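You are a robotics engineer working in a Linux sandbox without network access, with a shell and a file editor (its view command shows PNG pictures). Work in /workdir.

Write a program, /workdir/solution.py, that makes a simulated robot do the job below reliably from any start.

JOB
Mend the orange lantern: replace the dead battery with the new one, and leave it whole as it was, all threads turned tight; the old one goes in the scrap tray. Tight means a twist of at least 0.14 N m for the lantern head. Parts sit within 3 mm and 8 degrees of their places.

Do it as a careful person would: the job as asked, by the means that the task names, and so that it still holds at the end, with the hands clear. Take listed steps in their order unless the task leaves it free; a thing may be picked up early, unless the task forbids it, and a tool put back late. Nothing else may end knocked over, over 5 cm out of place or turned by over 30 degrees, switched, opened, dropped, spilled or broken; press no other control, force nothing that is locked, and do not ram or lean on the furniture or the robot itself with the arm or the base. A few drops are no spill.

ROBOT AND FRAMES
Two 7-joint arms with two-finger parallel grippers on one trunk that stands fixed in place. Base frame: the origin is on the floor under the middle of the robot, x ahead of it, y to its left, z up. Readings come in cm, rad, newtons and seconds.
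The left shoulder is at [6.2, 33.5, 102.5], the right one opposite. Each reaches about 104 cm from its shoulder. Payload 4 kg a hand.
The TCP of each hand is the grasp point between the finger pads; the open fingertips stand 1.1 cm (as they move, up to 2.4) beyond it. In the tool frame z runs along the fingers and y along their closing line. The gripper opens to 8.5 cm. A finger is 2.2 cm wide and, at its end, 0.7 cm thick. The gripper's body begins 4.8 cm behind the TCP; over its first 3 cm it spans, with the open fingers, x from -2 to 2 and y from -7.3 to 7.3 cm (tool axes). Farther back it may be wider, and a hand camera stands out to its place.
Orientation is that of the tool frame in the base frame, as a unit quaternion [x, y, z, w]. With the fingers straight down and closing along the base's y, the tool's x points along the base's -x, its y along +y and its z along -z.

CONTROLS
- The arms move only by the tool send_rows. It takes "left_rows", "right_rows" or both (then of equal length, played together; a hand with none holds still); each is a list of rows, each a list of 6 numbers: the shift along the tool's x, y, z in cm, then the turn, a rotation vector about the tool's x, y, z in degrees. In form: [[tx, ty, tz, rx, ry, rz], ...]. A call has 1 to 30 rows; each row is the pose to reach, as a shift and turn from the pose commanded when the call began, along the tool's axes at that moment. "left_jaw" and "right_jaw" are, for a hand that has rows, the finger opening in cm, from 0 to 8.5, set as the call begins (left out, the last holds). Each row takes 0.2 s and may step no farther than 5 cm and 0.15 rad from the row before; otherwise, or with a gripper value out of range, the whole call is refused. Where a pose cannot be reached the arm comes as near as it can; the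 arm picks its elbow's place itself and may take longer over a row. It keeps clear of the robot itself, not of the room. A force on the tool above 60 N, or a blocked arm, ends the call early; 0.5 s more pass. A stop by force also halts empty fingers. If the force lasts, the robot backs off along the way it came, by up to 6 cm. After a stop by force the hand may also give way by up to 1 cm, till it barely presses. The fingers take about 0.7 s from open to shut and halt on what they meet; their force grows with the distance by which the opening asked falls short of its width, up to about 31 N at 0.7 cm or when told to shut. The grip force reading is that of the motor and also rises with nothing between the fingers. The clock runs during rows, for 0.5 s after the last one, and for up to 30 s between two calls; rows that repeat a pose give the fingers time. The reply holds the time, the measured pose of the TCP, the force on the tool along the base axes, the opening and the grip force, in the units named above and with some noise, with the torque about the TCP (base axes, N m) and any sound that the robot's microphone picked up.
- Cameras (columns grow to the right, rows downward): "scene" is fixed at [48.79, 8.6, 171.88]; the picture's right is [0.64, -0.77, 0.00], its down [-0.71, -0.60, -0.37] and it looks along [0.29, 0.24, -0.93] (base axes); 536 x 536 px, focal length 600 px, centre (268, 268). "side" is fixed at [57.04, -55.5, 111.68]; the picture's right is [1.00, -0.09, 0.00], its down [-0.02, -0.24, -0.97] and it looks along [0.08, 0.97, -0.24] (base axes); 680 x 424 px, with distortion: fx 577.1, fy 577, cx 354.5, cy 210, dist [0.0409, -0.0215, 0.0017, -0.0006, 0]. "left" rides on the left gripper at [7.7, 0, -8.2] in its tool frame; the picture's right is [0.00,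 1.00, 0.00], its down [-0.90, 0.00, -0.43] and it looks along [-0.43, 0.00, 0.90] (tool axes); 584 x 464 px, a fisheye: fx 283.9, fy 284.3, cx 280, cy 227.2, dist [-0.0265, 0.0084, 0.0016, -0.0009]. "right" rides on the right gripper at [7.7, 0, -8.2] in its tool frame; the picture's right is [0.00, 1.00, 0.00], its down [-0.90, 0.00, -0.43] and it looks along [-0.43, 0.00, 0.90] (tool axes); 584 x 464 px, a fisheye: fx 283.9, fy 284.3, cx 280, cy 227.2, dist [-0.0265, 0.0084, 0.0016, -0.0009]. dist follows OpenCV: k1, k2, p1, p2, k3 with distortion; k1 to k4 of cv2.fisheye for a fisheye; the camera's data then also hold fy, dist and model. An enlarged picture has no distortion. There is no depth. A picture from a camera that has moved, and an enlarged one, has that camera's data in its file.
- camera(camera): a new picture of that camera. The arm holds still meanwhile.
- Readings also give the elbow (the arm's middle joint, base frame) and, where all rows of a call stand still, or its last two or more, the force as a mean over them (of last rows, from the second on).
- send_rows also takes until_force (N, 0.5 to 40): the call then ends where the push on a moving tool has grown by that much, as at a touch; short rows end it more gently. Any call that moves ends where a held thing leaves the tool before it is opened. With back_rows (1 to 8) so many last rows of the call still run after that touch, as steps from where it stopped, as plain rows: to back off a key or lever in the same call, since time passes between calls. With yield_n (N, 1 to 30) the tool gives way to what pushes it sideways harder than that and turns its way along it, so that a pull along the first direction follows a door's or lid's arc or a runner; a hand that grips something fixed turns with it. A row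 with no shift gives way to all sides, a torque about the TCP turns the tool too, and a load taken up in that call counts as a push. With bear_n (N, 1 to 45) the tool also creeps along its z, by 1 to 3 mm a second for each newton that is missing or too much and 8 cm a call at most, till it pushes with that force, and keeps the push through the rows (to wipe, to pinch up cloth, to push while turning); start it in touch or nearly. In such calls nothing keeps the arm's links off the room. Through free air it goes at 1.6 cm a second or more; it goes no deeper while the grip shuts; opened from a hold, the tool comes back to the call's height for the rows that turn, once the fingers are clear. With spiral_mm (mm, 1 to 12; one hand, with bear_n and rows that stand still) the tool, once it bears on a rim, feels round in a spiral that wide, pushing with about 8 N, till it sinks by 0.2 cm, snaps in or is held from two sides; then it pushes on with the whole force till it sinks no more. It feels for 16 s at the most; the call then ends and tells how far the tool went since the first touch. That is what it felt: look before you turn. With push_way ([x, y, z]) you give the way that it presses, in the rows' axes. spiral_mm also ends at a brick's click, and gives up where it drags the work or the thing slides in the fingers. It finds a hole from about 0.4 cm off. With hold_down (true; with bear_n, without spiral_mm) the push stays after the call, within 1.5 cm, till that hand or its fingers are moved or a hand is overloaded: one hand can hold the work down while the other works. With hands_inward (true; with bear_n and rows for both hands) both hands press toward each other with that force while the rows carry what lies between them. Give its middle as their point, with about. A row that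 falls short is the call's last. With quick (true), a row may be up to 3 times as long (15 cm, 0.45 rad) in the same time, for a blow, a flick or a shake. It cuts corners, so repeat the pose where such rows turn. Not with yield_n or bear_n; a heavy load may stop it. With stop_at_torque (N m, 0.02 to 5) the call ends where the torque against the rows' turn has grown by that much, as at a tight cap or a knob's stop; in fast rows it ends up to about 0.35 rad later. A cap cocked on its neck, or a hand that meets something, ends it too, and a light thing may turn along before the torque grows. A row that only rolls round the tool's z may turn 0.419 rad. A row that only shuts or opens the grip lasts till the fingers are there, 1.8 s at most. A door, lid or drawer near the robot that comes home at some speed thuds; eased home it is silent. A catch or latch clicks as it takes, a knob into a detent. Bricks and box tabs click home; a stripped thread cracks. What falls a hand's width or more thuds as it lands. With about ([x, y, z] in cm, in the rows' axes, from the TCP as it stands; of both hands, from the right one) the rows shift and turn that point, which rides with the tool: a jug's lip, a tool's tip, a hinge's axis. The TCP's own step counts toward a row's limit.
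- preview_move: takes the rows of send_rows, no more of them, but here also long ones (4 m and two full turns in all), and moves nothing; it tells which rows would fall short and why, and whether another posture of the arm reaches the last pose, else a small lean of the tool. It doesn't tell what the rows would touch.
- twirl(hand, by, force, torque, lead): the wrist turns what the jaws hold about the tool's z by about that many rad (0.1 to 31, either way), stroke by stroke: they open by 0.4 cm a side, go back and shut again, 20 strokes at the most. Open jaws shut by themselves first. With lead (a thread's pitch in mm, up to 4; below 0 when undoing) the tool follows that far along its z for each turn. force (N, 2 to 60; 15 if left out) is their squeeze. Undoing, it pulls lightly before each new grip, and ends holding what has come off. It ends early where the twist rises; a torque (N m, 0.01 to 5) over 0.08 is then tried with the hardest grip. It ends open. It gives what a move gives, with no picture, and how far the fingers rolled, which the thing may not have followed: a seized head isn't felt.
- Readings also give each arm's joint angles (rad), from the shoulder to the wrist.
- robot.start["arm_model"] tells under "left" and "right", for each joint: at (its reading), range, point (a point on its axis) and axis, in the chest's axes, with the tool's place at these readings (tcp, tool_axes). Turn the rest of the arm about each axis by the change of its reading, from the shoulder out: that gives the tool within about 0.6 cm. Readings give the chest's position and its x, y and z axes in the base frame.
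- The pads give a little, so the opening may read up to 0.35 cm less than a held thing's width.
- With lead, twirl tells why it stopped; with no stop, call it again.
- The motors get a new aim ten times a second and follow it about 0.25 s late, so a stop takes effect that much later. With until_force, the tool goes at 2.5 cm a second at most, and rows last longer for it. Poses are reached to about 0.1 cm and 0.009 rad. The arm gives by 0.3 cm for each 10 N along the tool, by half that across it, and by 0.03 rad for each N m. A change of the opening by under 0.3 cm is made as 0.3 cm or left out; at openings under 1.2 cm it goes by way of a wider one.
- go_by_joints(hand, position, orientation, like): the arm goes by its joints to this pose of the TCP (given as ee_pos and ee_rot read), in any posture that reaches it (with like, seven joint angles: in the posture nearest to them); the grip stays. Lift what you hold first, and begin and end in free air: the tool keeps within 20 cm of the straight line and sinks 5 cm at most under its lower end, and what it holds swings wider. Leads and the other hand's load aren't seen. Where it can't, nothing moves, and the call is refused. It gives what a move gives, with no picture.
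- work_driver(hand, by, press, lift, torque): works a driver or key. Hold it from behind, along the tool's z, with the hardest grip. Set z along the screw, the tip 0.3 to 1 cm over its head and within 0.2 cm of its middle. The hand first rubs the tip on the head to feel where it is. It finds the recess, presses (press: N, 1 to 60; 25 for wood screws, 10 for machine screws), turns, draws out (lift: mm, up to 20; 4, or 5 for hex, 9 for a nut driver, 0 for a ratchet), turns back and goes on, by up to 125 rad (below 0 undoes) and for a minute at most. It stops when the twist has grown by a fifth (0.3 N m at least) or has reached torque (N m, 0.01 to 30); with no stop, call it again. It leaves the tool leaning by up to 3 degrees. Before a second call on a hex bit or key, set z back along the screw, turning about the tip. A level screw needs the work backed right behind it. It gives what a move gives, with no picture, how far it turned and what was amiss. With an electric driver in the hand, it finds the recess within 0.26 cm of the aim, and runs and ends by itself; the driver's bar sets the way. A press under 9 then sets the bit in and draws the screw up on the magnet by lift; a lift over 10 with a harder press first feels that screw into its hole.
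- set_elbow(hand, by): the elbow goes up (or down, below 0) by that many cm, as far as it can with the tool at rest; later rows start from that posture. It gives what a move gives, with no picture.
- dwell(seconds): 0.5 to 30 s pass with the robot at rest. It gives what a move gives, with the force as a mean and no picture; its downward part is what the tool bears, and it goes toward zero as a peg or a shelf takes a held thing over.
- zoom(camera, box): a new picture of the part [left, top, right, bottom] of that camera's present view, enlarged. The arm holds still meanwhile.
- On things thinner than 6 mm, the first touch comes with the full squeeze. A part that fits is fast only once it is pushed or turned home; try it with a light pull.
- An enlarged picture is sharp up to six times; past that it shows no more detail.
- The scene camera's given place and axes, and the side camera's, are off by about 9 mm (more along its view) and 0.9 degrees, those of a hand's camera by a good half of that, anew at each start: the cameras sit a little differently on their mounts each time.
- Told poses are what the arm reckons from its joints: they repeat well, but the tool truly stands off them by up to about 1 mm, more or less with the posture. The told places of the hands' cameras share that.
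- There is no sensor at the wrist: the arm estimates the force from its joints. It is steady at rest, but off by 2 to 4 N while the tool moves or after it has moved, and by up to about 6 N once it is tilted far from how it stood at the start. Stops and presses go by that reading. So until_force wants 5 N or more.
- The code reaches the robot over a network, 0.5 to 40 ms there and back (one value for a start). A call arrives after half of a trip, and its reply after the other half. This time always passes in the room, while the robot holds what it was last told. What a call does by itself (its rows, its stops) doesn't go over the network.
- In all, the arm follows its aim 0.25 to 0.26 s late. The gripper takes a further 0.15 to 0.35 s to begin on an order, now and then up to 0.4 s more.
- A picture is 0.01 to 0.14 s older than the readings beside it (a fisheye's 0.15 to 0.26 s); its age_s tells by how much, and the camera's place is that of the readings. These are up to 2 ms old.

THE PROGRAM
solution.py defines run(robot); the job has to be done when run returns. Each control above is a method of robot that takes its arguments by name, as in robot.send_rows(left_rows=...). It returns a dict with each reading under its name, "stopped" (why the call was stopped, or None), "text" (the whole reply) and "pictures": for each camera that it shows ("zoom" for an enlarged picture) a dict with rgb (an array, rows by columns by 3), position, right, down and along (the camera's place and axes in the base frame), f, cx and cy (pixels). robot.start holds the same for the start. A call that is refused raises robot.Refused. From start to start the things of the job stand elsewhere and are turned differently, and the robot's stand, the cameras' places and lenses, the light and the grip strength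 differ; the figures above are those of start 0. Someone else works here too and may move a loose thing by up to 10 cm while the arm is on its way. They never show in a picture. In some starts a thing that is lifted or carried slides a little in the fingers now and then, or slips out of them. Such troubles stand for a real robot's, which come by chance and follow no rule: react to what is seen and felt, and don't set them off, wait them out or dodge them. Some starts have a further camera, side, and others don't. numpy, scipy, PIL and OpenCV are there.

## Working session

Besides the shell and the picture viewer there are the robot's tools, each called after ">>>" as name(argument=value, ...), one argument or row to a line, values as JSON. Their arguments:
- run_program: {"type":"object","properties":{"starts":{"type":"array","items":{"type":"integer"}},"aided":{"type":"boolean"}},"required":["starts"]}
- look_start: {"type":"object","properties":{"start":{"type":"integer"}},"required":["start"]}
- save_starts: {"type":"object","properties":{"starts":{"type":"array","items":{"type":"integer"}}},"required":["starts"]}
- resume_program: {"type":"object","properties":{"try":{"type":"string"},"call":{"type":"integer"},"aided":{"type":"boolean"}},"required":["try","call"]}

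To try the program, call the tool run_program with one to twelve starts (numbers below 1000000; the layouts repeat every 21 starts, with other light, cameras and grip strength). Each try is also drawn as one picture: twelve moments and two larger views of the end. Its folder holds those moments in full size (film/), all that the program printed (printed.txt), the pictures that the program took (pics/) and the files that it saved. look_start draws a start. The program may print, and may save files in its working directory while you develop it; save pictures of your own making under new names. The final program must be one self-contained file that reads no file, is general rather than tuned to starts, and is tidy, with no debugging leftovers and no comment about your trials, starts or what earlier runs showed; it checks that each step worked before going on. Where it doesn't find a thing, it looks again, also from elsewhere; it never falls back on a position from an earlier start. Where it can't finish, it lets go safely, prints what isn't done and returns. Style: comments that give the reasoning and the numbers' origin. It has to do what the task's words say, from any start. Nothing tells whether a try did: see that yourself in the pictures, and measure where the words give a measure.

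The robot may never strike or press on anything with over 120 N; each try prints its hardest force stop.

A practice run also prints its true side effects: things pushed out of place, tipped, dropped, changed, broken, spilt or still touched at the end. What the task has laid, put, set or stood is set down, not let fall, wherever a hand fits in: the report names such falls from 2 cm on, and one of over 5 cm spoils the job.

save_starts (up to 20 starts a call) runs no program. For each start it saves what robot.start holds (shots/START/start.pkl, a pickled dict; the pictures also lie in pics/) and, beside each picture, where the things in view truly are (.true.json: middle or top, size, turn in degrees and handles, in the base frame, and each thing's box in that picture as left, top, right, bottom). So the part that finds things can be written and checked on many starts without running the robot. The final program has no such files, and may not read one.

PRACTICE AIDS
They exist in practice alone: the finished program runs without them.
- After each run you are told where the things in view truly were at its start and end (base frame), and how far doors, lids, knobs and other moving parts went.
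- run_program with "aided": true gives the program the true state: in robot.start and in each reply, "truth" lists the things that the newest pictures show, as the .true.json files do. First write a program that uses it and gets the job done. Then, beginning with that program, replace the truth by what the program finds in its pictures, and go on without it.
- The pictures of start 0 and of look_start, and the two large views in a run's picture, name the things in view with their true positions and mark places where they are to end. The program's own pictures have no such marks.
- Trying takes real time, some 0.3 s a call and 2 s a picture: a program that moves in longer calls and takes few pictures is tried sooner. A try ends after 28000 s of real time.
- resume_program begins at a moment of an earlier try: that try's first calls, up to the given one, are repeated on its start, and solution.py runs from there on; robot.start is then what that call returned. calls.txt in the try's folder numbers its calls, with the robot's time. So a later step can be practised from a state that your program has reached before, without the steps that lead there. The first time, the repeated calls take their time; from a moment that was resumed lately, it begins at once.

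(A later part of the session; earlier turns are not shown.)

```bash
cd /workdir; ls; wc -l src/*; cat dev/mk.sh; cat dev/debug.py; ls runs | tail -30
```

```text
dev
pics
runs
shots
solution.py
src
start0
  112 src/10_shapes.py
  205 src/20_vision.py
   95 src/30_arm.py
  104 src/40_things.py
  286 src/50_eyes.py
  189 src/60_hands.py
  183 src/70_job.py
 1174 total
#!/bin/bash
# builds solution.py; "dev" appends the logging
cd /workdir; cat src/*.py > solution.py; [ "$1" = dev ] && cat dev/debug.py >> solution.py; python -c "import solution" && wc -l solution.py


# ---- dev logging (not part of the final program)
import builtins, pickle, traceback
np.set_printoptions(precision=2, suppress=True, linewidth=200)
_L = dict(depth=0, n=0, truth={}, t=0.0, data=[], calls=0)
def log(*a): builtins.print(f"{_L['t']:6.1f} c{_L['calls']:<3d}" + ' ' * _L['depth'], *a, file=open('log.txt', 'a'))
def _fmt(v):
    if isinstance(v, Thing): return v.name[:8]
    if isinstance(v, (float, np.floating)): return f'{v:.2f}'
    if isinstance(v, np.ndarray): return str(v)
    if isinstance(v, (View, list)) or callable(v): return '.'
    return str(v)
_NAMES = {'lantern': 'lantern body', 'head': 'lantern head', 'new battery': 'new battery', 'dead battery': 'dead battery', 'scrap tray': 'scrap tray inside'}
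def _true(th):
    t = _L['truth'].get(_NAMES.get(th.name, 'contact cap'))
    return '' if not t or th.at is None else f" err{np.array(t.get('centre', t.get('top')))[:2] - th.at[:2]} tyaw {t['yaw']}"
def _wrap(cls, name):
    f = getattr(cls, name)
    def g(self, *a, **k):
        quiet = name in ('match', 'read_switch', 'lower', 'free_yaw', 'free_spot', 'foot_follows', 'check_hold', 'unload')
        if not quiet: log(name, *[_fmt(v) for v in a])
        _L['depth'] += 1
        try: r = f(self, *a, **k)
        except Exception as e:
            log('!!', name, type(e).__name__, *[_fmt(v) for v in e.args]); raise
        finally: _L['depth'] -= 1
        if name == 'match': th = a[1]; log('match', _fmt(th), len(a[2]), f'q={r:.2f}', th.at, f'yaw {th.yaw:.1f}', th.shift if th.load else '', _true(th), 'pic', _L['n'] - 1)
        elif name == 'read_switch':
            if r: log('switch', f'{self.lantern.yaw:.1f}', _true(self.lantern))
        elif name == 'calibrate': log('mount', r, self.mount[:3], np.degrees(self.mount[3:]), 'bench', _fmt(self.bench.height), _true(self.lantern))
        elif name == 'check_hold': h = self.hold; log('hold', h.offset, _fmt(h.lean), _fmt(h.twist), 'pic', _L['n'] - 1)
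        elif name == 'unload': log('unload', _L['last'])
        elif name in ('lower', 'free_yaw', 'free_spot', 'foot_follows', 'take'): log(name, '->', _fmt(r), *(['gap', self.arm.gap, self.hold.offset] if name == 'take' and r else []))
        return r
    setattr(cls, name, g)
for _c in (Watcher, Handler, Job):
    for _n, _f in list(vars(_c).items()):
        if callable(_f) and _n not in ('__init__', 'dress', 'standing', 'view', 'wide', 'overview', 'close_up', 'spot', 'travel', 'still_holding', 'hover', 'grip_point', 'clearance', 'place_of', 'carry', 'measure', 'done', 'work'): _wrap(_c, _n)
_fit = fit
def fit(views, model, guess, spread, reaches):
    r = _fit(views, model, guess, spread, reaches)
    if len(guess) in (3, 4, 21) and not np.any(guess[:3] if len(guess) == 4 else 0): log('  fit', r[0][:4], f'{r[1]:.2f}')
    return r
class _Robot:
    def __init__(s, r): s.r, s.start, s.Refused = r, r.start, r.Refused; s.see(r.start)
    def see(s, r):
        for t in r.get('truth') or []: _L['truth'][t['name']] = t
    def __getattr__(s, n):
        def g(**k):
            r = getattr(s.r, n)(**k); s.see(r); _L['calls'] += 1; j = _L['job']
            if 'time' in r:
                _L['t'] = r['time']; side = j.arm.side
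                if 'bear_n' in k: _L['last'] = f"F{r[side + '_force']} T{r[side + '_torque']} z{r[side + '_ee_pos'][2]}"
                if 'bear_n' in k and k['bear_n'] == FIRM: log('  bear', _L['last'])
                if r['stopped'] and 'as much as was asked' not in r['stopped']: log('  STOP', r['stopped'][:160])
                ex = [l[:150] for l in r['text'].split('\n') if l and not l.startswith(('time', 'left_', 'right_', 'chest', 'left joints', 'right joints', 'stopped'))]
                if ex: log('  EXTRA', ex)
            else:
                for p in r['pictures'].values():
                    a = j.arm; p = dict(p); p['rgb'] = cv2.imencode('.jpg', p['rgb'], [1, 95])[1]
                    pickle.dump((p, a and (a.pos, a.rot, a.gap), j.mount, j.gain, dict(_L['truth'])), open('pics.pkl', 'ab')); _L['n'] += 1
            return r
        return g
_init = Job.__init__
def _i(self, robot): _L['job'] = self; _init(self, robot)
Job.__init__ = _i
_run = run
def run(robot):
    try: _run(_Robot(robot))
    except Exception:
        log(traceback.format_exc()); raise
    log('END', _L['job'].to_do)
015_start1
016_start1
017_start1
018_start10
018_start11
018_start13
018_start14
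018_start15
018_start2
018_start3
018_start4
018_start5
018_start7
018_start8
018_start9
019_start100
019_start109
019_start111
020_start1000
020_start1001
020_start1002
020_start1003
020_start1004
020_start1005
020_start1006
020_start1008
020_start1009
020_start1017
020_start1019
020_start1020
```

```bash
cd /workdir; cat src/10_shapes.py src/20_vision.py
```

```text
"""Change the battery of the orange lantern.

The lantern is a white body on a black foot. The battery stands in a pocket of the body, on it
rests a loose stack (contact cap, light, reflector, lens), and the orange head is screwed down
over that. One arm unscrews the head, lifts the stack off in one piece, swaps the batteries and
builds the lantern up again, pressing the foot on the bench so that the body doesn't turn along.

Each thing is measured just before it is handled, by fitting its outline to the edges in the
hand camera's picture. Lengths are in cm and angles in degrees.
"""
import math

import cv2
import numpy as np
from scipy import ndimage
from scipy.spatial.transform import Rotation

UP = np.array([0.0, 0.0, 1.0])
DOWN = Rotation.from_quat([0, 1, 0, 0])     # the tool with its fingers straight down, at yaw 0
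STILL = [0.0] * 6


class GiveUp(Exception):
    """The job can't be carried on."""


class Lost(Exception):
    """The thing that should be in the fingers isn't."""


def turn(axis, angle):
    return Rotation.from_euler(axis, angle, degrees=True)


def attitude(yaw, lean=0.0):
    """The tool pointing down, turned by yaw, then leant about the fingers' closing line."""
    return turn('z', yaw) * DOWN * turn('y', lean)


def nearest(angle, to, period=360):
    return angle + period * round((to - angle) / period)


def bearing(vector):
    return math.degrees(math.atan2(vector[1], vector[0]))


def apart(a, b):
    return math.hypot(a[0] - b[0], a[1] - b[1])


# ---------------------------------------------------------------------------------------------
# Shapes. A shape is a list of convex parts (corner points, surface), each hiding those before
# it as seen from above. Its origin is the middle of its underside. The sizes are the parts'
# own, measured by fitting these outlines to close-up pictures.

def drum(*sections, x=0.0):
    """A round part from its (radius, height) sections."""
    around = np.radians(np.arange(0, 360, 6))
    return np.vstack([np.c_[x + r * np.cos(around), r * np.sin(around), np.full(60, z)]
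                      for r, z in sections])


def block(xs, ys, zs):
    return np.array([[x, y, z] for x in xs for y in ys for z in zs], float)


def rounded(half_x, half_y, z, radius=0.95):
    """A rectangle with round corners, with points all along its sides as a fisheye bends them."""
    circle = drum((8, z))
    core = np.clip(circle, [radius - half_x, radius - half_y, z], [half_x - radius, half_y - radius, z])
    return core + radius * (circle - core) / np.linalg.norm(circle - core, axis=1, keepdims=True)


def posed(parts, at, rotation=Rotation.identity()):
    return [(rotation.apply(points) + at, surface) for points, surface in parts]


def battery(surface, terminal, hidden=0.0):
    """A battery, its long side along x, without the lower end that a pocket hides."""
    return [(block((-1.74, 1.74), (-1.09, 1.09), (hidden, 6.1)), surface),
            (drum((terminal, 6.29), x=-1), 'trim'), (drum((terminal, 6.29), x=1), 'trim')]


NECK = 5.8      # height of the body's top, into which the pocket is sunk
BODY = [(drum((4.19, 0), (4.19, 0.85)), 'dark'),
        (drum((2.8, 1.03), (2.8, 4.75), (2.35, NECK)), 'white')]
POCKET = [(drum((2.35, NECK)), 'trim'), (block((-1.81, 1.81), (-1.16, 1.16), (NECK,)), 'dark')]
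STACK = [(drum((2.39, 0), (2.39, 2.15)), 'blue'), (drum((2.34, 2.15), (2.34, 5.05)), 'black'),
         (drum((2.07, 4.95), (2.04, 5.9)), 'trim')]
HEAD = [(drum((2.85, 0), (2.85, 6.97), (2.72, 7.25)), 'orange'), (drum((1.8, 7.25)), 'hole')]
TRAY = [(np.vstack([rounded(5.7, 4.7, 0), rounded(6, 5, 2.7), rounded(6, 5, 3)]), 'red')]


def finger_length(gap):
    """How far the fingertips stand beyond the TCP: they swing on links 5.7 long, which stand
    straight at an opening of 1.2 and give the stated 1.1 at the full opening."""
    return 2.4 - 5.715 + math.sqrt(5.715 ** 2 - (gap / 2 - 0.59) ** 2)


def gripper(gap):
    """Body, pads, knuckles and links of the gripper in the tool frame."""
    tip, half = finger_length(gap), gap / 2
    parts = [block((-2, 2), (-7.3, 7.3), (-7.8, -5.4))]
    for side in (1, -1):
        parts += [block((-1.1, 1.1), (half, half + 0.8), (tip - 0.1, tip - 3.9)) * [1, side, 1],
                  block((-1.4, 1.4), (half + 0.7, half + 2.2), (tip - 2.4, tip - 5)) * [1, side, 1],
                  np.vstack([block((-1.5, 1.5), (half + 0.2, half + 3.5), (tip - 4.6,)),
                             block((-2, 2), (1.6, 7.3), (-5.4,))]) * [1, side, 1]]
    return [(points, None) for points in parts]


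# ---------------------------------------------------------------------------------------------
# Pictures

BENCH_RGB = np.array([125, 150, 129])   # pictures are balanced so that the bench has this colour

# Ranges of hue (degrees), saturation and value of the surfaces in a balanced picture. The
# battery's sides mirror the bench and go green, but stay far more saturated than it.
COLOURS = {'bench': [(95, 150, 0.09, 0.28, 0.22, 9)],
           'orange': [(6.5, 26, 0.35, 1, 0.1, 9)],
           'red': [(-14, 6.5, 0.3, 1, 0.15, 9)],
           'teal': [(152, 195, 0.12, 1, 0.12, 9), (130, 152, 0.3, 1, 0.12, 9)],
           'blue': [(175, 245, 0.2, 1, 0, 0.5)],
           'white': [(-60, 300, 0, 0.14, 0.24, 9)],
           'dark': [(-60, 300, 0, 1, 0, 0.3)],
           'black': [(-60, 300, 0, 1, 0, 0.33)]}

# The mix of R, G and B that drops when one leaves a surface; at the others any change counts.
EDGES = {'dark': (-0.6, -0.4, 0), 'white': (0.5, 0, 0.5), 'orange': (1, -1, 0),
         'red': (1, -1, 0), 'teal': (-1, 0.3, 0.3), 'hole': (-1, 1, 0)}


def white_balance(picture):
    """Channel gains that undo a camera's colour cast, taken from the pale green bench top."""
    rgb = cv2.GaussianBlur(picture['rgb'].astype(np.float32), (0, 0), 1)
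    hue, saturation, value = cv2.split(cv2.cvtColor(rgb / 255, cv2.COLOR_RGB2HSV))
    green = (hue > 60) & (hue < 172) & (saturation > 0.08) & (saturation < 0.35) & (value > 0.3)
    return BENCH_RGB / np.median(rgb[green], axis=0) if green.mean() > 0.02 else np.ones(3)


class View:
    """A picture with its camera, and the shapes known to stand in front of everything in it."""

    def __init__(self, picture, gain, mount=np.zeros(6), front=()):
        self.lens = picture
        self.rgb = cv2.GaussianBlur((picture['rgb'] * gain).astype(np.float32), (0, 0), 1)
        self.size = np.array(self.rgb.shape[1::-1])
        self.masks = {}
        self.remount(mount)
        self.hidden = np.uint8(0)
        self.hidden = np.where(self.paint(front) > 0, 255, 0).astype(np.uint8)

    def remount(self, mount):
        """Correct the told camera pose by a shift and a rotation vector in its own axes."""
        axes = np.array([self.lens['right'], self.lens['down'], self.lens['along']])
        self.eye = np.array(self.lens['position']) + mount[:3] @ axes
        self.axes = Rotation.from_rotvec(mount[3:]).as_matrix().T @ axes

    def project(self, points):
        lens, ray = self.lens, (points - self.eye) @ self.axes.T
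        if lens.get('model') == 'fisheye':
            off_axis = np.maximum(np.hypot(ray[..., 0], ray[..., 1]), 1e-9)
            angle = np.minimum(np.arctan2(off_axis, ray[..., 2]), 1.7)
            scale = angle * np.polyval([*lens['dist'][::-1], 1], angle ** 2) / off_axis
        else:
            scale = 1 / np.maximum(ray[..., 2], 0.5)
        focal = [lens['f'], lens.get('fy', lens['f'])]
        return ray[..., :2] * scale[..., None] * focal + [lens['cx'], lens['cy']]

    def mask(self, colour):
        if colour not in self.masks:
            hue, saturation, value = cv2.split(cv2.cvtColor(self.rgb / 255, cv2.COLOR_RGB2HSV))
            hue = (hue + 60) % 360 - 60
            self.masks[colour] = np.any([(hue >= h0) & (hue < h1) & (saturation >= s0)
                                         & (saturation <= s1) & (value >= v0) & (value <= v1)
                                         for h0, h1, s0, s1, v0, v1 in COLOURS[colour]], axis=0)
        return self.masks[colour]

    def sample(self, image, points, outside=False):
        """The image's values where the points are seen."""
        pixel = self.project(points).round().astype(int)
        inside = ((pixel >= 0) & (pixel < self.size)).all(-1)
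        pixel[~inside] = 0
        return np.where(inside, image[pixel[..., 1], pixel[..., 0]], outside)

    def paint(self, parts):
        """For each pixel the number of the foremost part, counted from 1: 0 where there is none,
        255 where a shape in front hides it."""
        numbers = np.zeros(self.rgb.shape[:2], np.uint8)
        for number, (points, _) in enumerate(parts, 1):
            corners = np.clip(self.project(points), -4000, 4000).round().astype(np.int32)
            cv2.fillConvexPoly(numbers, cv2.convexHull(corners), number)
        return numbers | self.hidden

    def likeness(self, parts):
        """How well the picture's colours suit the shape, from 0 to 1, and the share of bench just
        around it. Small parts count for more than their area; a mostly hidden shape counts less."""
        pixels = self.project(np.vstack([points for points, _ in parts]))
        margin = int(np.clip(np.ptp(pixels, axis=0).min() / 6, 3, 30))
        left, top = np.clip(pixels.min(0).astype(int) - margin, 0, self.size - 1)
        right, bottom = np.clip(pixels.max(0).astype(int) + margin, 0, self.size - 1) + 1
        window = np.s_[top:bottom, left:right]
        numbers = self.paint(parts)[window]
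        suited, weights = 0.0, 1e-9
        for number, (_, surface) in enumerate(parts, 1):
            own = numbers == number
            if surface in COLOURS and own.any():
                suited += self.mask(surface)[window][own].mean() * math.sqrt(own.sum())
                weights += math.sqrt(own.sum())
        area = cv2.contourArea(cv2.convexHull(pixels.astype(np.float32)))
        visible = np.count_nonzero((numbers > 0) & (numbers <= len(parts))) / max(area, 60)
        around = self.mask('bench')[window][numbers == 0]
        return suited / weights * min(1, visible / 0.6), around.mean() if around.size else 0.0

    def trace(self, parts, reach):
        """Every 4 px along the visible outline of the parts, search across it for an edge.

        Returns for each sample the two corner points that it lies between, its share of the way,
        the outward normal, the edge's pixel and whether there was an edge at all."""
        foremost = cv2.dilate(self.paint(parts), np.ones((7, 7), np.uint8))
        steps = np.arange(-reach - 2, reach + 3)
        found, first = [], 0
        for number, (points, surface) in enumerate(parts, 1):
            pixels = self.project(points)
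            hull = cv2.convexHull(pixels.astype(np.float32), returnPoints=False)[:, 0]
            sides = pixels[np.roll(hull, -1)] - pixels[hull]
            lengths = np.maximum(np.hypot(*sides.T), 1e-6)
            ends = np.cumsum(lengths)
            along = np.arange(2, ends[-1], 4)
            side = np.searchsorted(ends, along)
            share = 1 - (ends[side] - along) / lengths[side]
            spot = pixels[hull[side]] + sides[side] * share[:, None]
            seen = ((spot > 4) & (spot < self.size - 5)).all(1)
            seen[seen] = foremost[spot[seen, 1].astype(int), spot[seen, 0].astype(int)] <= number
            if seen.any():
                side, share, spot = side[seen], share[seen], spot[seen]
                normal = sides[side, ::-1] * [1, -1] / lengths[side, None]
                line = (spot[:, None] + normal[:, None] * steps[:, None]).astype(np.float32)
                colours = cv2.remap(self.rgb, line[..., 0], line[..., 1], cv2.INTER_LINEAR,
                                    borderMode=cv2.BORDER_REPLICATE)
                drop = (colours[:, :-2] - colours[:, 2:]) / 2
                drop = (drop @ np.float32(EDGES[surface]) if surface in EDGES
                        else 0.7 * np.linalg.norm(drop, axis=2))
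                before, here, after = drop[:, :-2], drop[:, 1:-1], drop[:, 2:]
                # Strong and near peaks win; 2 grey levels a pixel is just above the grain.
                merit = (((here >= before) & (here > after) & (here > 2)) * np.sqrt(np.abs(here))
                         * np.exp(-0.5 * (steps[2:-2] / reach) ** 2))
                best = np.arange(len(merit)), merit.argmax(1)
                bend = np.minimum(before[best] - 2 * here[best] + after[best], -1e-6)
                offset = steps[2:-2][best[1]] + np.clip((before[best] - after[best]) / bend / 2, -1, 1)
                found.append((first + hull[side], first + np.roll(hull, -1)[side], share, normal,
                              spot + normal * offset[:, None], merit[best] > 0))
            first += len(points)
        return [np.concatenate(column) for column in zip(*found)]

    def misses(self, parts, trace):
        """By how many pixels the outline passes each traced edge."""
        start, end, share, normal, edge, _ = trace
        pixels = self.project(np.vstack([points for points, _ in parts]))
        return ((pixels[start] + (pixels[end] - pixels[start]) * share[:, None] - edge) * normal).sum(1)


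def fit(views, model, guess, spread, reaches):
    """Fit model(values, view), a shape, to the edges of the views.

    spread is how far each value may be expected to lie from its guess. The edges are traced anew
    within each of the shrinking reaches. Returns the values and the share of the outline that
    has an edge within 1.5 px."""
    guess, spread = np.array(guess, float), np.array(spread, float)
    scaled, unit = np.zeros(len(guess)), np.eye(len(guess))

    def misses(scaled):
        return np.concatenate([view.misses(model(guess + scaled * spread, view), trace)
                               for view, trace in zip(views, traces)])

    for reach in reaches:
        traces = [view.trace(model(guess + scaled * spread, view), reach) for view in views]
        if not all(traces):
            return guess, 0.0
        real = np.concatenate([trace[5] for trace in traces])
        miss, step = misses(scaled), np.zeros(len(guess))
        slopes = np.stack([(misses(scaled + 0.01 * axis) - miss) / 0.01 for axis in unit], axis=1)
        for _ in range(6):
            # Cauchy weights drop stray edges. Neighbouring samples err together, so each counts
            # as if it were good to 2.5 px only.
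            weight = real / (1 + ((miss + slopes @ step) / (reach / 4)) ** 2) / 2.5 ** 2
            step = -np.linalg.solve(slopes.T @ (slopes * weight[:, None]) + unit,
                                    slopes.T @ (weight * miss) + scaled)
        scaled = scaled + step
    return guess + scaled * spread, float(np.mean(real & (np.abs(misses(scaled)) < 1.5)))


def scan(view, parts, places, yaws=(0,)):
    """The up to three places, with their yaws, at which the shape's colours suit the picture best.

    Only what has bench around it counts, which rules out the drawings on the leaflet."""
    quick = 1
    for points, surface in parts:
        if surface in COLOURS:
            inner = 0.8 * points[::max(1, len(points) // 16)] + 0.2 * points.mean(0)
            shown = view.mask(surface) & (view.hidden == 0)
            quick = quick * (0.05 + view.sample(shown, places[:, None] + inner).mean(1))
    ring = np.abs(np.vstack([points for points, _ in parts])[:, :2]).max() + 3
    around = view.sample(view.mask('bench'), places[:, None] + drum((ring, 0))[::4]).mean(1)
    rated = []
    for place in places[np.argsort(-quick * np.minimum(around, 0.2))[:150]]:
        for yaw in yaws:
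            colour, bench = view.likeness(posed(parts, place, turn('z', yaw)))
            rated.append((colour * min(1, bench / 0.3), place, yaw))
    best = []
    for score, place, yaw in sorted(rated, key=lambda entry: -entry[0]):
        if score > 0.45 and len(best) < 3 and all(apart(place, other) > 2.5 for other, _ in best):
            best.append((place, yaw))
    return best
```

```bash
cd /workdir; cat src/30_arm.py src/40_things.py
```

```text
# ---------------------------------------------------------------------------------------------
# The arm

WRIST = 31.0    # from the wrist's middle to the TCP (arm model)
REACH = 72.0    # from the shoulder to the wrist's middle; the straight arm has 73.4
ROLL = 150      # yaw used to either side of the last joint's middle; it has 175
TOUCH = 6       # N; the force reading is off by up to 4 N in motion


class Arm:
    """One arm, with the tool's orientation given as yaw and lean (see attitude).

    The yaw isn't wrapped, so that it tells how far the last joint is wound: that joint stands in
    the middle of its range at the yaw self.mid."""

    def __init__(self, robot, side):
        self.robot, self.side = robot, side
        model = robot.start['arm_model'][side]
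        self.shoulder = np.array(robot.start['chest position']) + [*model['point'][0][:2], 0]
        self.roll_sense = -np.sign(np.dot(model['axis'][6], model['tool_axes'][2]))
        self.mid = 0.0
        self.note(robot.start)

    def note(self, reply):
        def read(name):
            return np.array(reply[f'{self.side}_{name}'], float)

        self.pos, self.rot = read('ee_pos'), Rotation.from_quat(read('ee_rot'))
        self.gap, self.force, self.torque = float(read('finger_gap')), read('force'), read('torque')
        roll = self.roll_sense * math.degrees(read('joint angles')[6])
        self.yaw = nearest(bearing(self.rot.apply([0, 1, 0])) - 90, self.mid + roll)
        self.mid = self.yaw - roll
        along = attitude(self.yaw).inv().apply(self.rot.apply([0, 0, 1]))
        self.lean = math.degrees(math.atan2(along[0], along[2]))
        self.stopped = reply['stopped']

    def rows(self, rows, jaw=None, **options):
        options[f'{self.side}_rows'] = np.array(rows, float).tolist()
        if jaw is not None:
            options[f'{self.side}_jaw'] = float(jaw)
        self.note(self.robot.send_rows(**options))

    def jaw(self, opening):
        self.rows([STILL], opening)

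    def go(self, position, yaw=None, lean=None, step=2.5, jaw=None, rest=0, **options):
        """Move in a straight line, step cm a row, then rest some rows. False if it was stopped."""
        start = np.r_[self.pos, self.yaw, self.lean]
        way = np.r_[position, self.yaw if yaw is None else yaw,
                    self.lean if lean is None else lean] - start
        count = max(1, math.ceil(np.linalg.norm(way[:3]) / step),
                    math.ceil(np.abs(way[3:]).sum() / 7.5))     # a row may turn by 8.6 degrees
        poses = [start + way * min(1, k / count) for k in range(1, count + rest + 1)]
        for first in range(0, len(poses), 20):                  # 20 rows stay under half a turn
            back = self.rot.inv()
            self.rows([np.r_[back.apply(pose[:3] - self.pos),
                             (back * attitude(*pose[3:])).as_rotvec(degrees=True)]
                       for pose in poses[first:first + 20]], jaw, **options)
            if self.stopped:
                return False
        return True

    def settle(self, position):
        """Get to within 0.3 mm of a near position, as seen from above.

        The joints stick for about a millimetre of the tool's way, so each correction is made
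        together with a small hop that sets them moving."""
        for _ in range(5):
            if apart(position, self.pos) < 0.03:
                return
            shift = np.r_[self.rot.inv().apply(0.6 * (position - self.pos)), 0, 0, 0]
            self.rows([shift + [0, 0, -0.6, 0, 0, 0], shift, shift])

    def roll(self, yaw, step, **options):
        """Turn the upright tool on the spot to that yaw."""
        by = self.yaw - yaw
        count = min(30, max(1, math.ceil(abs(by) / step)))
        self.rows([[0, 0, 0, 0, 0, by * k / count] for k in range(1, count + 1)], **options)

    def outward(self, position):
        """The yaw at which the camera is on the far side of the position, so that a positive lean
        points the fingers away from the robot. The last joint is then near its middle."""
        return nearest(bearing(position - self.shoulder) + 180, self.mid)

    def stretch(self, position, yaw=0.0, lean=0.0):
        """How far from the shoulder the wrist is in that pose."""
        return np.linalg.norm(position - attitude(yaw, lean).apply([0, 0, WRIST]) - self.shoulder)

    def within_reach(self, position, yaw=0.0, lean=0.0):
        """The position, drawn in toward the shoulder if the arm is too short for it."""
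        wrist = position - attitude(yaw, lean).apply([0, 0, WRIST]) - self.shoulder
        excess = 1 - math.sqrt(REACH ** 2 - wrist[2] ** 2) / math.hypot(*wrist[:2])
        return position - max(0, excess) * wrist * [1, 1, 0]


# ---------------------------------------------------------------------------------------------
# The things and the bench

class Thing:
    """A thing of the job: its shape, how it is gripped and where it was last seen.

    width is what the fingers close on and tip how far over its underside the fingertips are then.
    seat is the height of its underside over the bench when it is in place on the lantern, and rim
    the height that its underside has to pass on the way there. period is the turn after which it
    looks the same; 0 for a round thing."""

    def __init__(self, name, parts, period=0, width=0.0, tip=0.0, seat=0.0, rim=0.0):
        self.name, self.parts, self.period = name, parts, period
        self.width, self.tip, self.seat, self.rim = width, tip, seat, rim
        self.load = []                  # the shape of what it carries
        self.shift = np.zeros(3)        # how far that sits from where it belongs
        self.at, self.yaw = None, 0.0

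    def shape(self, at=None, yaw=None, shift=None):
        at, yaw = self.at if at is None else at, turn('z', self.yaw if yaw is None else yaw)
        shift = self.shift if shift is None else shift
        return posed(self.parts, at, yaw) + posed(self.load, at + shift, yaw)

    def corners(self):
        return np.vstack([points for points, _ in self.parts + self.load])

    @property
    def radius(self):
        return np.hypot(*self.corners()[:, :2].T).max()

    @property
    def height(self):
        return self.corners()[:, 2].max()


class Hold:
    """How a thing lies in the fingers: its origin in the tool frame, the tool's lean at which it
    is upright, and its yaw less the tool's."""

    def __init__(self, thing, offset, lean, twist):
        self.thing, self.offset, self.lean, self.twist = thing, np.array(offset), lean, twist

    def shape(self, arm):
        upright = arm.rot * attitude(0, self.lean).inv() * turn('z', self.twist)
        return posed(self.thing.parts + self.thing.load, self.place(arm), upright)

    def place(self, arm):
        return arm.pos + arm.rot.apply(self.offset)

    def tcp(self, at, yaw):
        """Where the TCP is when the thing stands upright at that place with the tool at that yaw."""
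        return at - attitude(yaw, self.lean).apply(self.offset)


class Bench:
    """The bench top: its height, and a map of where it has been seen bare."""

    CELL = 0.5

    def __init__(self):
        self.height = 74.0      # a usual bench; measured together with the camera's mount
        self.x, self.y = np.meshgrid(np.arange(35, 105, self.CELL), np.arange(-80, 80, self.CELL),
                                     indexing='ij')
        self.bare = np.zeros(self.x.shape, bool)

    def points(self):
        return np.dstack([self.x, self.y, np.full(self.x.shape, self.height)])

    def places(self, near=None, within=0.0):
        """Places a centimetre apart, everywhere or near a given one."""
        places = self.points()[::2, ::2].reshape(-1, 3)
        return places if near is None else places[np.hypot(*(places - near)[:, :2].T) < within]

    def update(self, view, known=None):
        """Enter what the view shows. Only where the known shapes are given does a patch that looks
        taken count as taken, for it may just lie behind one of them."""
        bare = view.sample(view.mask('bench') & (view.hidden == 0), self.points())
        if known is not None:
            covered = cv2.dilate(view.paint(known), np.ones((15, 15), np.uint8))
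            near = np.linalg.norm(self.points() - view.eye, axis=2) < 40    # short of the lens's rim
            self.bare &= ~(near & view.sample((covered == 0) & (view.rgb.max(2) > 45), self.points()))
        self.bare |= bare

    def room(self, things, ignoring=()):
        """For each cell the distance to the nearest thing, unknown patch or edge of the bench."""
        bare = self.bare.copy()
        for thing in ignoring:
            bare |= np.hypot(self.x - thing.at[0], self.y - thing.at[1]) < thing.radius + 2
        bare = ndimage.binary_closing(bare)     # specks and scratches are no obstacles
        for thing in things:
            if not thing.period:
                bare &= np.hypot(self.x - thing.at[0], self.y - thing.at[1]) > thing.radius
            else:
                local = turn('z', -thing.yaw).apply((self.points() - thing.at).reshape(-1, 3))
                outside = np.abs(local[:, :2]) > np.abs(thing.corners()[:, :2]).max(0)
                bare &= outside.any(1).reshape(bare.shape)
        return ndimage.distance_transform_edt(bare) * self.CELL

    def lookup(self, grid, points):
        index = (np.asarray(points)[..., :2] - [self.x[0, 0], self.y[0, 0]]) / self.CELL
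        index = np.clip(index.round().astype(int), 0, np.array(grid.shape) - 1)
        return grid[index[..., 0], index[..., 1]]
```

```bash
cd /workdir; cat src/50_eyes.py
```

```text
# ---------------------------------------------------------------------------------------------
# Finding and measuring

HOVER = 16.5    # TCP over the bench between things: the fingertips clear the lantern by 2
SURVEY = 24.0   # TCP over the bench for a look round


class Watcher:
    """Keeps track of the things with the cameras."""

    def __init__(self, robot):
        self.robot, self.bench = robot, Bench()
        self.arm = self.hold = None
        self.mount, self.gain = np.zeros(6), np.ones(3)
        # A battery stands 1.5 proud of the neck, so the fingertips can go 0.3 over the neck.
        # The stack is taken by its lowest part, the cap. The head is taken so high that the
        # gripper's body stays 2 over it.
        self.dead = Thing('dead battery', battery('dark', 0.43), 180, 2.2, 4.9, 1.2, NECK)
        self.new = Thing('new battery', battery('teal', 0.29), 180, 2.2, 4.9, 1.2, NECK)
        self.stack = Thing('cap with light, reflector and lens', STACK, 0, 4.8, 0.5, NECK, 7.5)
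        self.head = Thing('head', HEAD, 0, 5.7, 2.8, 4.85, 11.7)
        self.tray = Thing('scrap tray', TRAY, 180)
        self.lantern = Thing('lantern', BODY, 0, 5.7, 7.65)
        self.inside = [self.dead, self.stack, self.head]    # what is on the lantern, bottom first
        self.dress()

    def dress(self):
        """Give the lantern the shape of what is uppermost on it."""
        lantern, top = self.lantern, self.inside[-1] if self.inside else None
        lantern.shift = np.zeros(3)
        lantern.period = 0 if top in (self.stack, self.head) else 180
        if top is None:
            lantern.parts, lantern.load = BODY + POCKET, []
        elif top.period:
            (case, surface), *terminals = top.parts
            proud = [(np.maximum(case, [-9, -9, NECK - top.seat]), surface)] + terminals
            lantern.parts, lantern.load = BODY + POCKET[:1], posed(proud, top.seat * UP)
        else:
            lantern.parts, lantern.load = BODY, posed(top.parts, top.seat * UP)

    def standing(self, *but):
        """The things whose place on the bench is known."""
        held = self.hold.thing if self.hold else None
        return [thing for thing in (self.lantern, self.tray, self.new, self.dead, self.stack, self.head)
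                if thing.at is not None and thing not in (*self.inside, held, *but)]

    def view(self, picture, with_load=True):
        front = posed(gripper(self.arm.gap), self.arm.pos, self.arm.rot)
        if self.hold and with_load:
            front += self.hold.shape(self.arm)
        return View(picture, self.gain, self.mount, front)

    def wide(self):
        """A whole picture from the hand camera, which also brings the bench's map up to date."""
        picture = self.robot.camera(camera=self.arm.side)['pictures'][self.arm.side]
        if not self.mount.any():
            self.gain = white_balance(picture)
        view = self.view(picture)
        self.bench.update(view, [part for thing in self.standing() for part in thing.shape()])
        return view

    def overview(self, picture=None):
        """The scene camera's picture."""
        picture = picture or self.robot.camera(camera='scene')['pictures']['scene']
        view = View(picture, white_balance(picture))
        self.bench.update(view)
        return view

    def close_up(self, parts, margin=1.3, with_load=True):
        """An enlarged picture from the hand camera around the shape."""
        start, side = self.robot.start, self.arm.side
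        lens = View(start['pictures'][side], 1, self.mount)
        # The camera rides on the hand, so carry the shape along to where the hand was at the start.
        back = Rotation.from_quat(start[f'{side}_ee_rot']) * self.arm.rot.inv()
        pixels = lens.project(back.apply(np.vstack([points for points, _ in parts]) - self.arm.pos)
                              + start[f'{side}_ee_pos'])
        half = np.clip(np.ptp(pixels, axis=0).max() / 2 * margin + 10, 55, 170)
        middle = np.clip((pixels.min(0) + pixels.max(0)) / 2, half, lens.size - half)
        box = np.r_[middle - half, middle + half].astype(int).tolist()
        return self.view(self.robot.zoom(camera=side, box=box)['pictures']['zoom'], with_load)

    def match(self, view, thing, guesses, reaches):
        """Fit the thing from each guessed (place, yaw) and keep the best fit if it is a real one.

        The share of the outline with edges times the share of suiting colour is over 0.5 for the
        thing itself, unless it is small in the picture, and under 0.3 for anything else."""
        def model(values, _):
            return thing.shape(np.r_[values[:2], level], values[2], values[3:])

        best = (0.35, None, None)
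        for at, yaw in guesses:
            level = at[2]
            spread = [1, 1, 10 if thing.period else 1e-3, 0.03, 0.03, 0.2]
            values, support = fit([view], model, np.r_[at[:2], yaw, thing.shift], spread, reaches)
            quality = support * view.likeness(model(values, view))[0]
            if quality > best[0]:
                best = (quality, values, level)
        quality, values, level = best
        if values is None:
            return 0.0
        thing.at, thing.shift = np.r_[values[:2], level], values[3:]
        if thing.period:
            thing.yaw = nearest(values[2], thing.yaw, thing.period)
        return quality

    def spot(self, view, thing, within=None):
        """Search a whole picture for the thing, everywhere or near where it was."""
        places = self.bench.places(None if within is None else thing.at, within)
        yaws = range(0, 180, 30) if thing.period else [thing.yaw]
        found = scan(view, thing.parts + thing.load, places, yaws)
        guesses = [(at, yaw + more) for at, yaw in found for more in ((0, 60, 120) if thing.period else (0,))]
        return self.match(view, thing, guesses, (10, 6, 3, 2)) > 0

    def measure(self, thing):
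        """Measure the thing in a close-up; False if it isn't about where it was thought to be."""
        view = self.close_up(thing.shape())
        at, yaw, reaches = thing.at, thing.yaw, (20, 10, 5, 3)
        if self.match(view, thing, [(at, yaw)], reaches) < 0.6:
            # Not a clean fit: try starting points up to 0.8 away, or other yaws.
            guesses = [(at + step, yaw) for step in np.vstack([[0, 0, 0], drum((0.8, 0))[::10]])]
            guesses += [(at, yaw + more) for more in range(15, thing.period, 15)]
            if self.match(view, thing, guesses, reaches) < 0.42:
                thing.at, thing.yaw = at, yaw
                return False
        if thing is self.lantern:
            self.read_switch(view)
        return True

    def read_switch(self, view):
        """Take the body's yaw from its orange switch if that faces the camera; True if it does.

        The switch is 1.3 wide, stands 0.2 out of the wall, 3 over the bench, and looks along the
        body's -y."""
        lantern = self.lantern
        angles = bearing(view.eye - lantern.at) + np.arange(-85, 85.1, 0.5)
        points = lantern.at + np.c_[3 * np.cos(np.radians(angles)), 3 * np.sin(np.radians(angles)),
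                                    np.full(len(angles), 2.9)]
        upper = view.paint(posed(lantern.load, lantern.at + lantern.shift))
        clear = view.sample(cv2.dilate(upper, np.ones((5, 5), np.uint8)) == 0, points)
        orange = view.sample(view.mask('orange') | view.mask('red'), points) & clear
        run = np.flatnonzero(orange)
        whole = 20 < len(run) < 70 and 0 < run[0] and run[-1] < len(angles) - 1
        if not (whole and run[-1] - run[0] < 70 and clear[run[0] - 1] and clear[run[-1] + 1]):
            return False
        yaw = angles[run].mean() + 90
        lantern.yaw = nearest(lantern.yaw, yaw, 180) if lantern.period else yaw
        return True

    def travel(self, position, yaw, lean=0.0, jaw=None):
        """Go to a position over the things, rising first if the hand is lower than that."""
        arm = self.arm
        position = arm.within_reach(position, yaw, lean)
        if arm.pos[2] < position[2] - 1 and apart(arm.pos, position) > 3:
            arm.go(arm.within_reach(np.r_[arm.pos[:2], position[2]], arm.yaw, arm.lean))
        arm.go(position, yaw, lean, 2 if self.hold else 3, jaw, rest=2)
        self.still_holding()

    def still_holding(self):
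        if self.hold and abs(self.arm.gap - self.hold.thing.width) > 0.6:
            raise Lost(self.hold.thing)

    def hover(self, thing, yaw, lean=0.0, jaw=None):
        """Bring the camera over the thing; a load in the hand is kept 6 beside the line of sight."""
        position = np.r_[thing.at[:2], self.bench.height + HOVER]
        if self.hold:
            lean = self.hold.lean
            under = np.r_[thing.at[:2], self.bench.height + max(8.1, self.hold.thing.rim + 0.6)]
            position = self.hold.tcp(under, yaw) - attitude(yaw).apply([6, 0, 0])
        self.travel(position, yaw, lean, jaw)

    def search(self, thing):
        """Find a thing whose place isn't known: from here, then from three sides higher up, and
        with the scene camera. The place found may be 3 off."""
        arm = self.arm
        last = thing.at if thing.at is not None else self.lantern.at
        for swing in (None, 0, 120, -120):
            if swing is not None:
                self.travel(np.r_[last[:2], self.bench.height + SURVEY], arm.outward(last) + swing,
                            self.hold.lean if self.hold else 0)
            view = self.wide()
            if thing.at is not None and self.spot(view, thing, 14) or self.spot(view, thing):
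                return True
        self.travel(arm.shoulder + [36, 0, 0], arm.mid, self.hold.lean if self.hold else 0)
        if self.spot(self.overview(), thing):
            self.hover(thing, arm.outward(thing.at))
            return self.spot(self.wide(), thing, 6)
        return False

    def find(self, thing, choose_yaw, jaw=None):
        """Hover over the thing at the yaw that choose_yaw gives, and measure it."""
        for attempt in range(4):
            if (thing.at is None or attempt) and not self.search(thing):
                break
            self.hover(thing, choose_yaw(), jaw=jaw)
            if self.measure(thing):
                return
        raise GiveUp(f"the {thing.name} isn't to be seen standing on the bench")

    def begin(self):
        """Find the lantern, take the arm that is nearer to it and look round from over it."""
        arms = [Arm(self.robot, side) for side in ('left', 'right')]
        view = self.overview(self.robot.start['pictures']['scene'])
        for thing in (self.lantern, self.tray, self.new):
            self.spot(view, thing)
        for self.arm in arms:
            # Should the scene camera not show it, each hand looks over the bench before it.
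            for ahead in (45, 60):
                if self.lantern.at is None:
                    self.travel(self.arm.shoulder + [ahead, 0, 0], self.arm.mid)
                    self.spot(self.wide(), self.lantern)
            if self.lantern.at is None:
                self.travel(self.arm.shoulder + [34, 0, 0], self.arm.mid)
        if self.lantern.at is None:
            raise GiveUp("the lantern isn't to be seen")
        self.arm = min(arms, key=lambda arm: apart(arm.shoulder, self.lantern.at))
        self.travel(np.r_[self.lantern.at[:2], self.bench.height + SURVEY],
                    self.arm.outward(self.lantern.at))
        for _ in range(3):
            if not self.search(self.lantern):
                break
            if self.calibrate():
                view = self.wide()
                for thing in (self.tray, self.new):
                    self.spot(view, thing, None if thing.at is None else 14)
                return
        raise GiveUp("the lantern couldn't be measured")

    def calibrate(self):
        """Measure how the hand camera truly sits, which is some 5 mm and half a degree off.

        The lantern is seen from four sides and has to be at one place in all of them. Its known
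        size gives the camera's distance; one leaning view tells that from the bench's height."""
        arm, lantern, views = self.arm, self.lantern, []
        middle = arm.outward(lantern.at)
        for swing, lean, height in ((0, 0, SURVEY), (120, 0, 18), (0, 25, 18), (-120, 0, 18)):
            aim = lantern.at + 8 * UP
            self.travel(aim - attitude(middle + swing, lean).apply([0, 0, height - 8]),
                        middle + swing, lean)
            views.append(self.close_up(lantern.shape(), 1.5))
            if swing:
                self.wide()

        def model(values, view):
            view.remount(values[3:9])
            astray = values[9:].reshape(-1, 3)[views.index(view)]   # the arm's own error in that pose
            return lantern.shape(values[:3] + astray, shift=np.zeros(3))

        spread = [1, 1, 0.1, 0.3, 0.3, 0.7, 0.007, 0.007, 0.007] + [0.02] * 12
        values, support = fit(views, model, np.r_[lantern.at, np.zeros(18)], spread, (60, 40, 20, 10, 5, 3))
        if support < 0.8:       # 0.98 is usual; less means that the lantern was moved meanwhile
            return False
        lantern.at, lantern.shift, self.mount = values[:3], np.zeros(3), values[3:9]
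        self.bench.height = values[2]
        for view in views:
            self.read_switch(view)
        return True

    def check_hold(self):
        """Measure how the thing lies in the fingers now, for it may have slid."""
        self.still_holding()
        hold, arm = self.hold, self.arm
        view = self.close_up(hold.shape(arm), 1.25, with_load=False)
        pads = np.array([0, 0, 1.5])

        def slid(values):
            offset = pads + turn('y', values[3]).apply(hold.offset - pads) + values[:3]
            return Hold(hold.thing, offset, hold.lean - values[3], hold.twist)

        def fitted(x, z, tilt):
            values, support = fit([view], lambda values, _: slid(values).shape(arm), [x, 0, z, tilt],
                                  [0.4, 0.05, 0.4, 4], (20, 10, 5, 3))
            return support * view.likeness(slid(values).shape(arm))[0], values

        quality, values = fitted(0, 0, 0)
        if quality < 0.6:
            quality, values = max([(quality + 0.05, values)]
                                  + [fitted(x, z, tilt) for x in (-0.6, 0, 0.6) for z in (0, 0.6, 1.2)
                                     for tilt in (-12, 0, 12)], key=lambda result: result[0])
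        if quality < 0.3:
            raise Lost(hold.thing)
        # The fit is good to about 0.06 and 0.6 degrees; the grip itself is known better than that.
        change = slid(values).offset - hold.offset
        if abs(change[0]) > 0.12 or abs(change[2]) > 0.25 or abs(values[3]) > 1.5:
            self.hold = slid(values)
```

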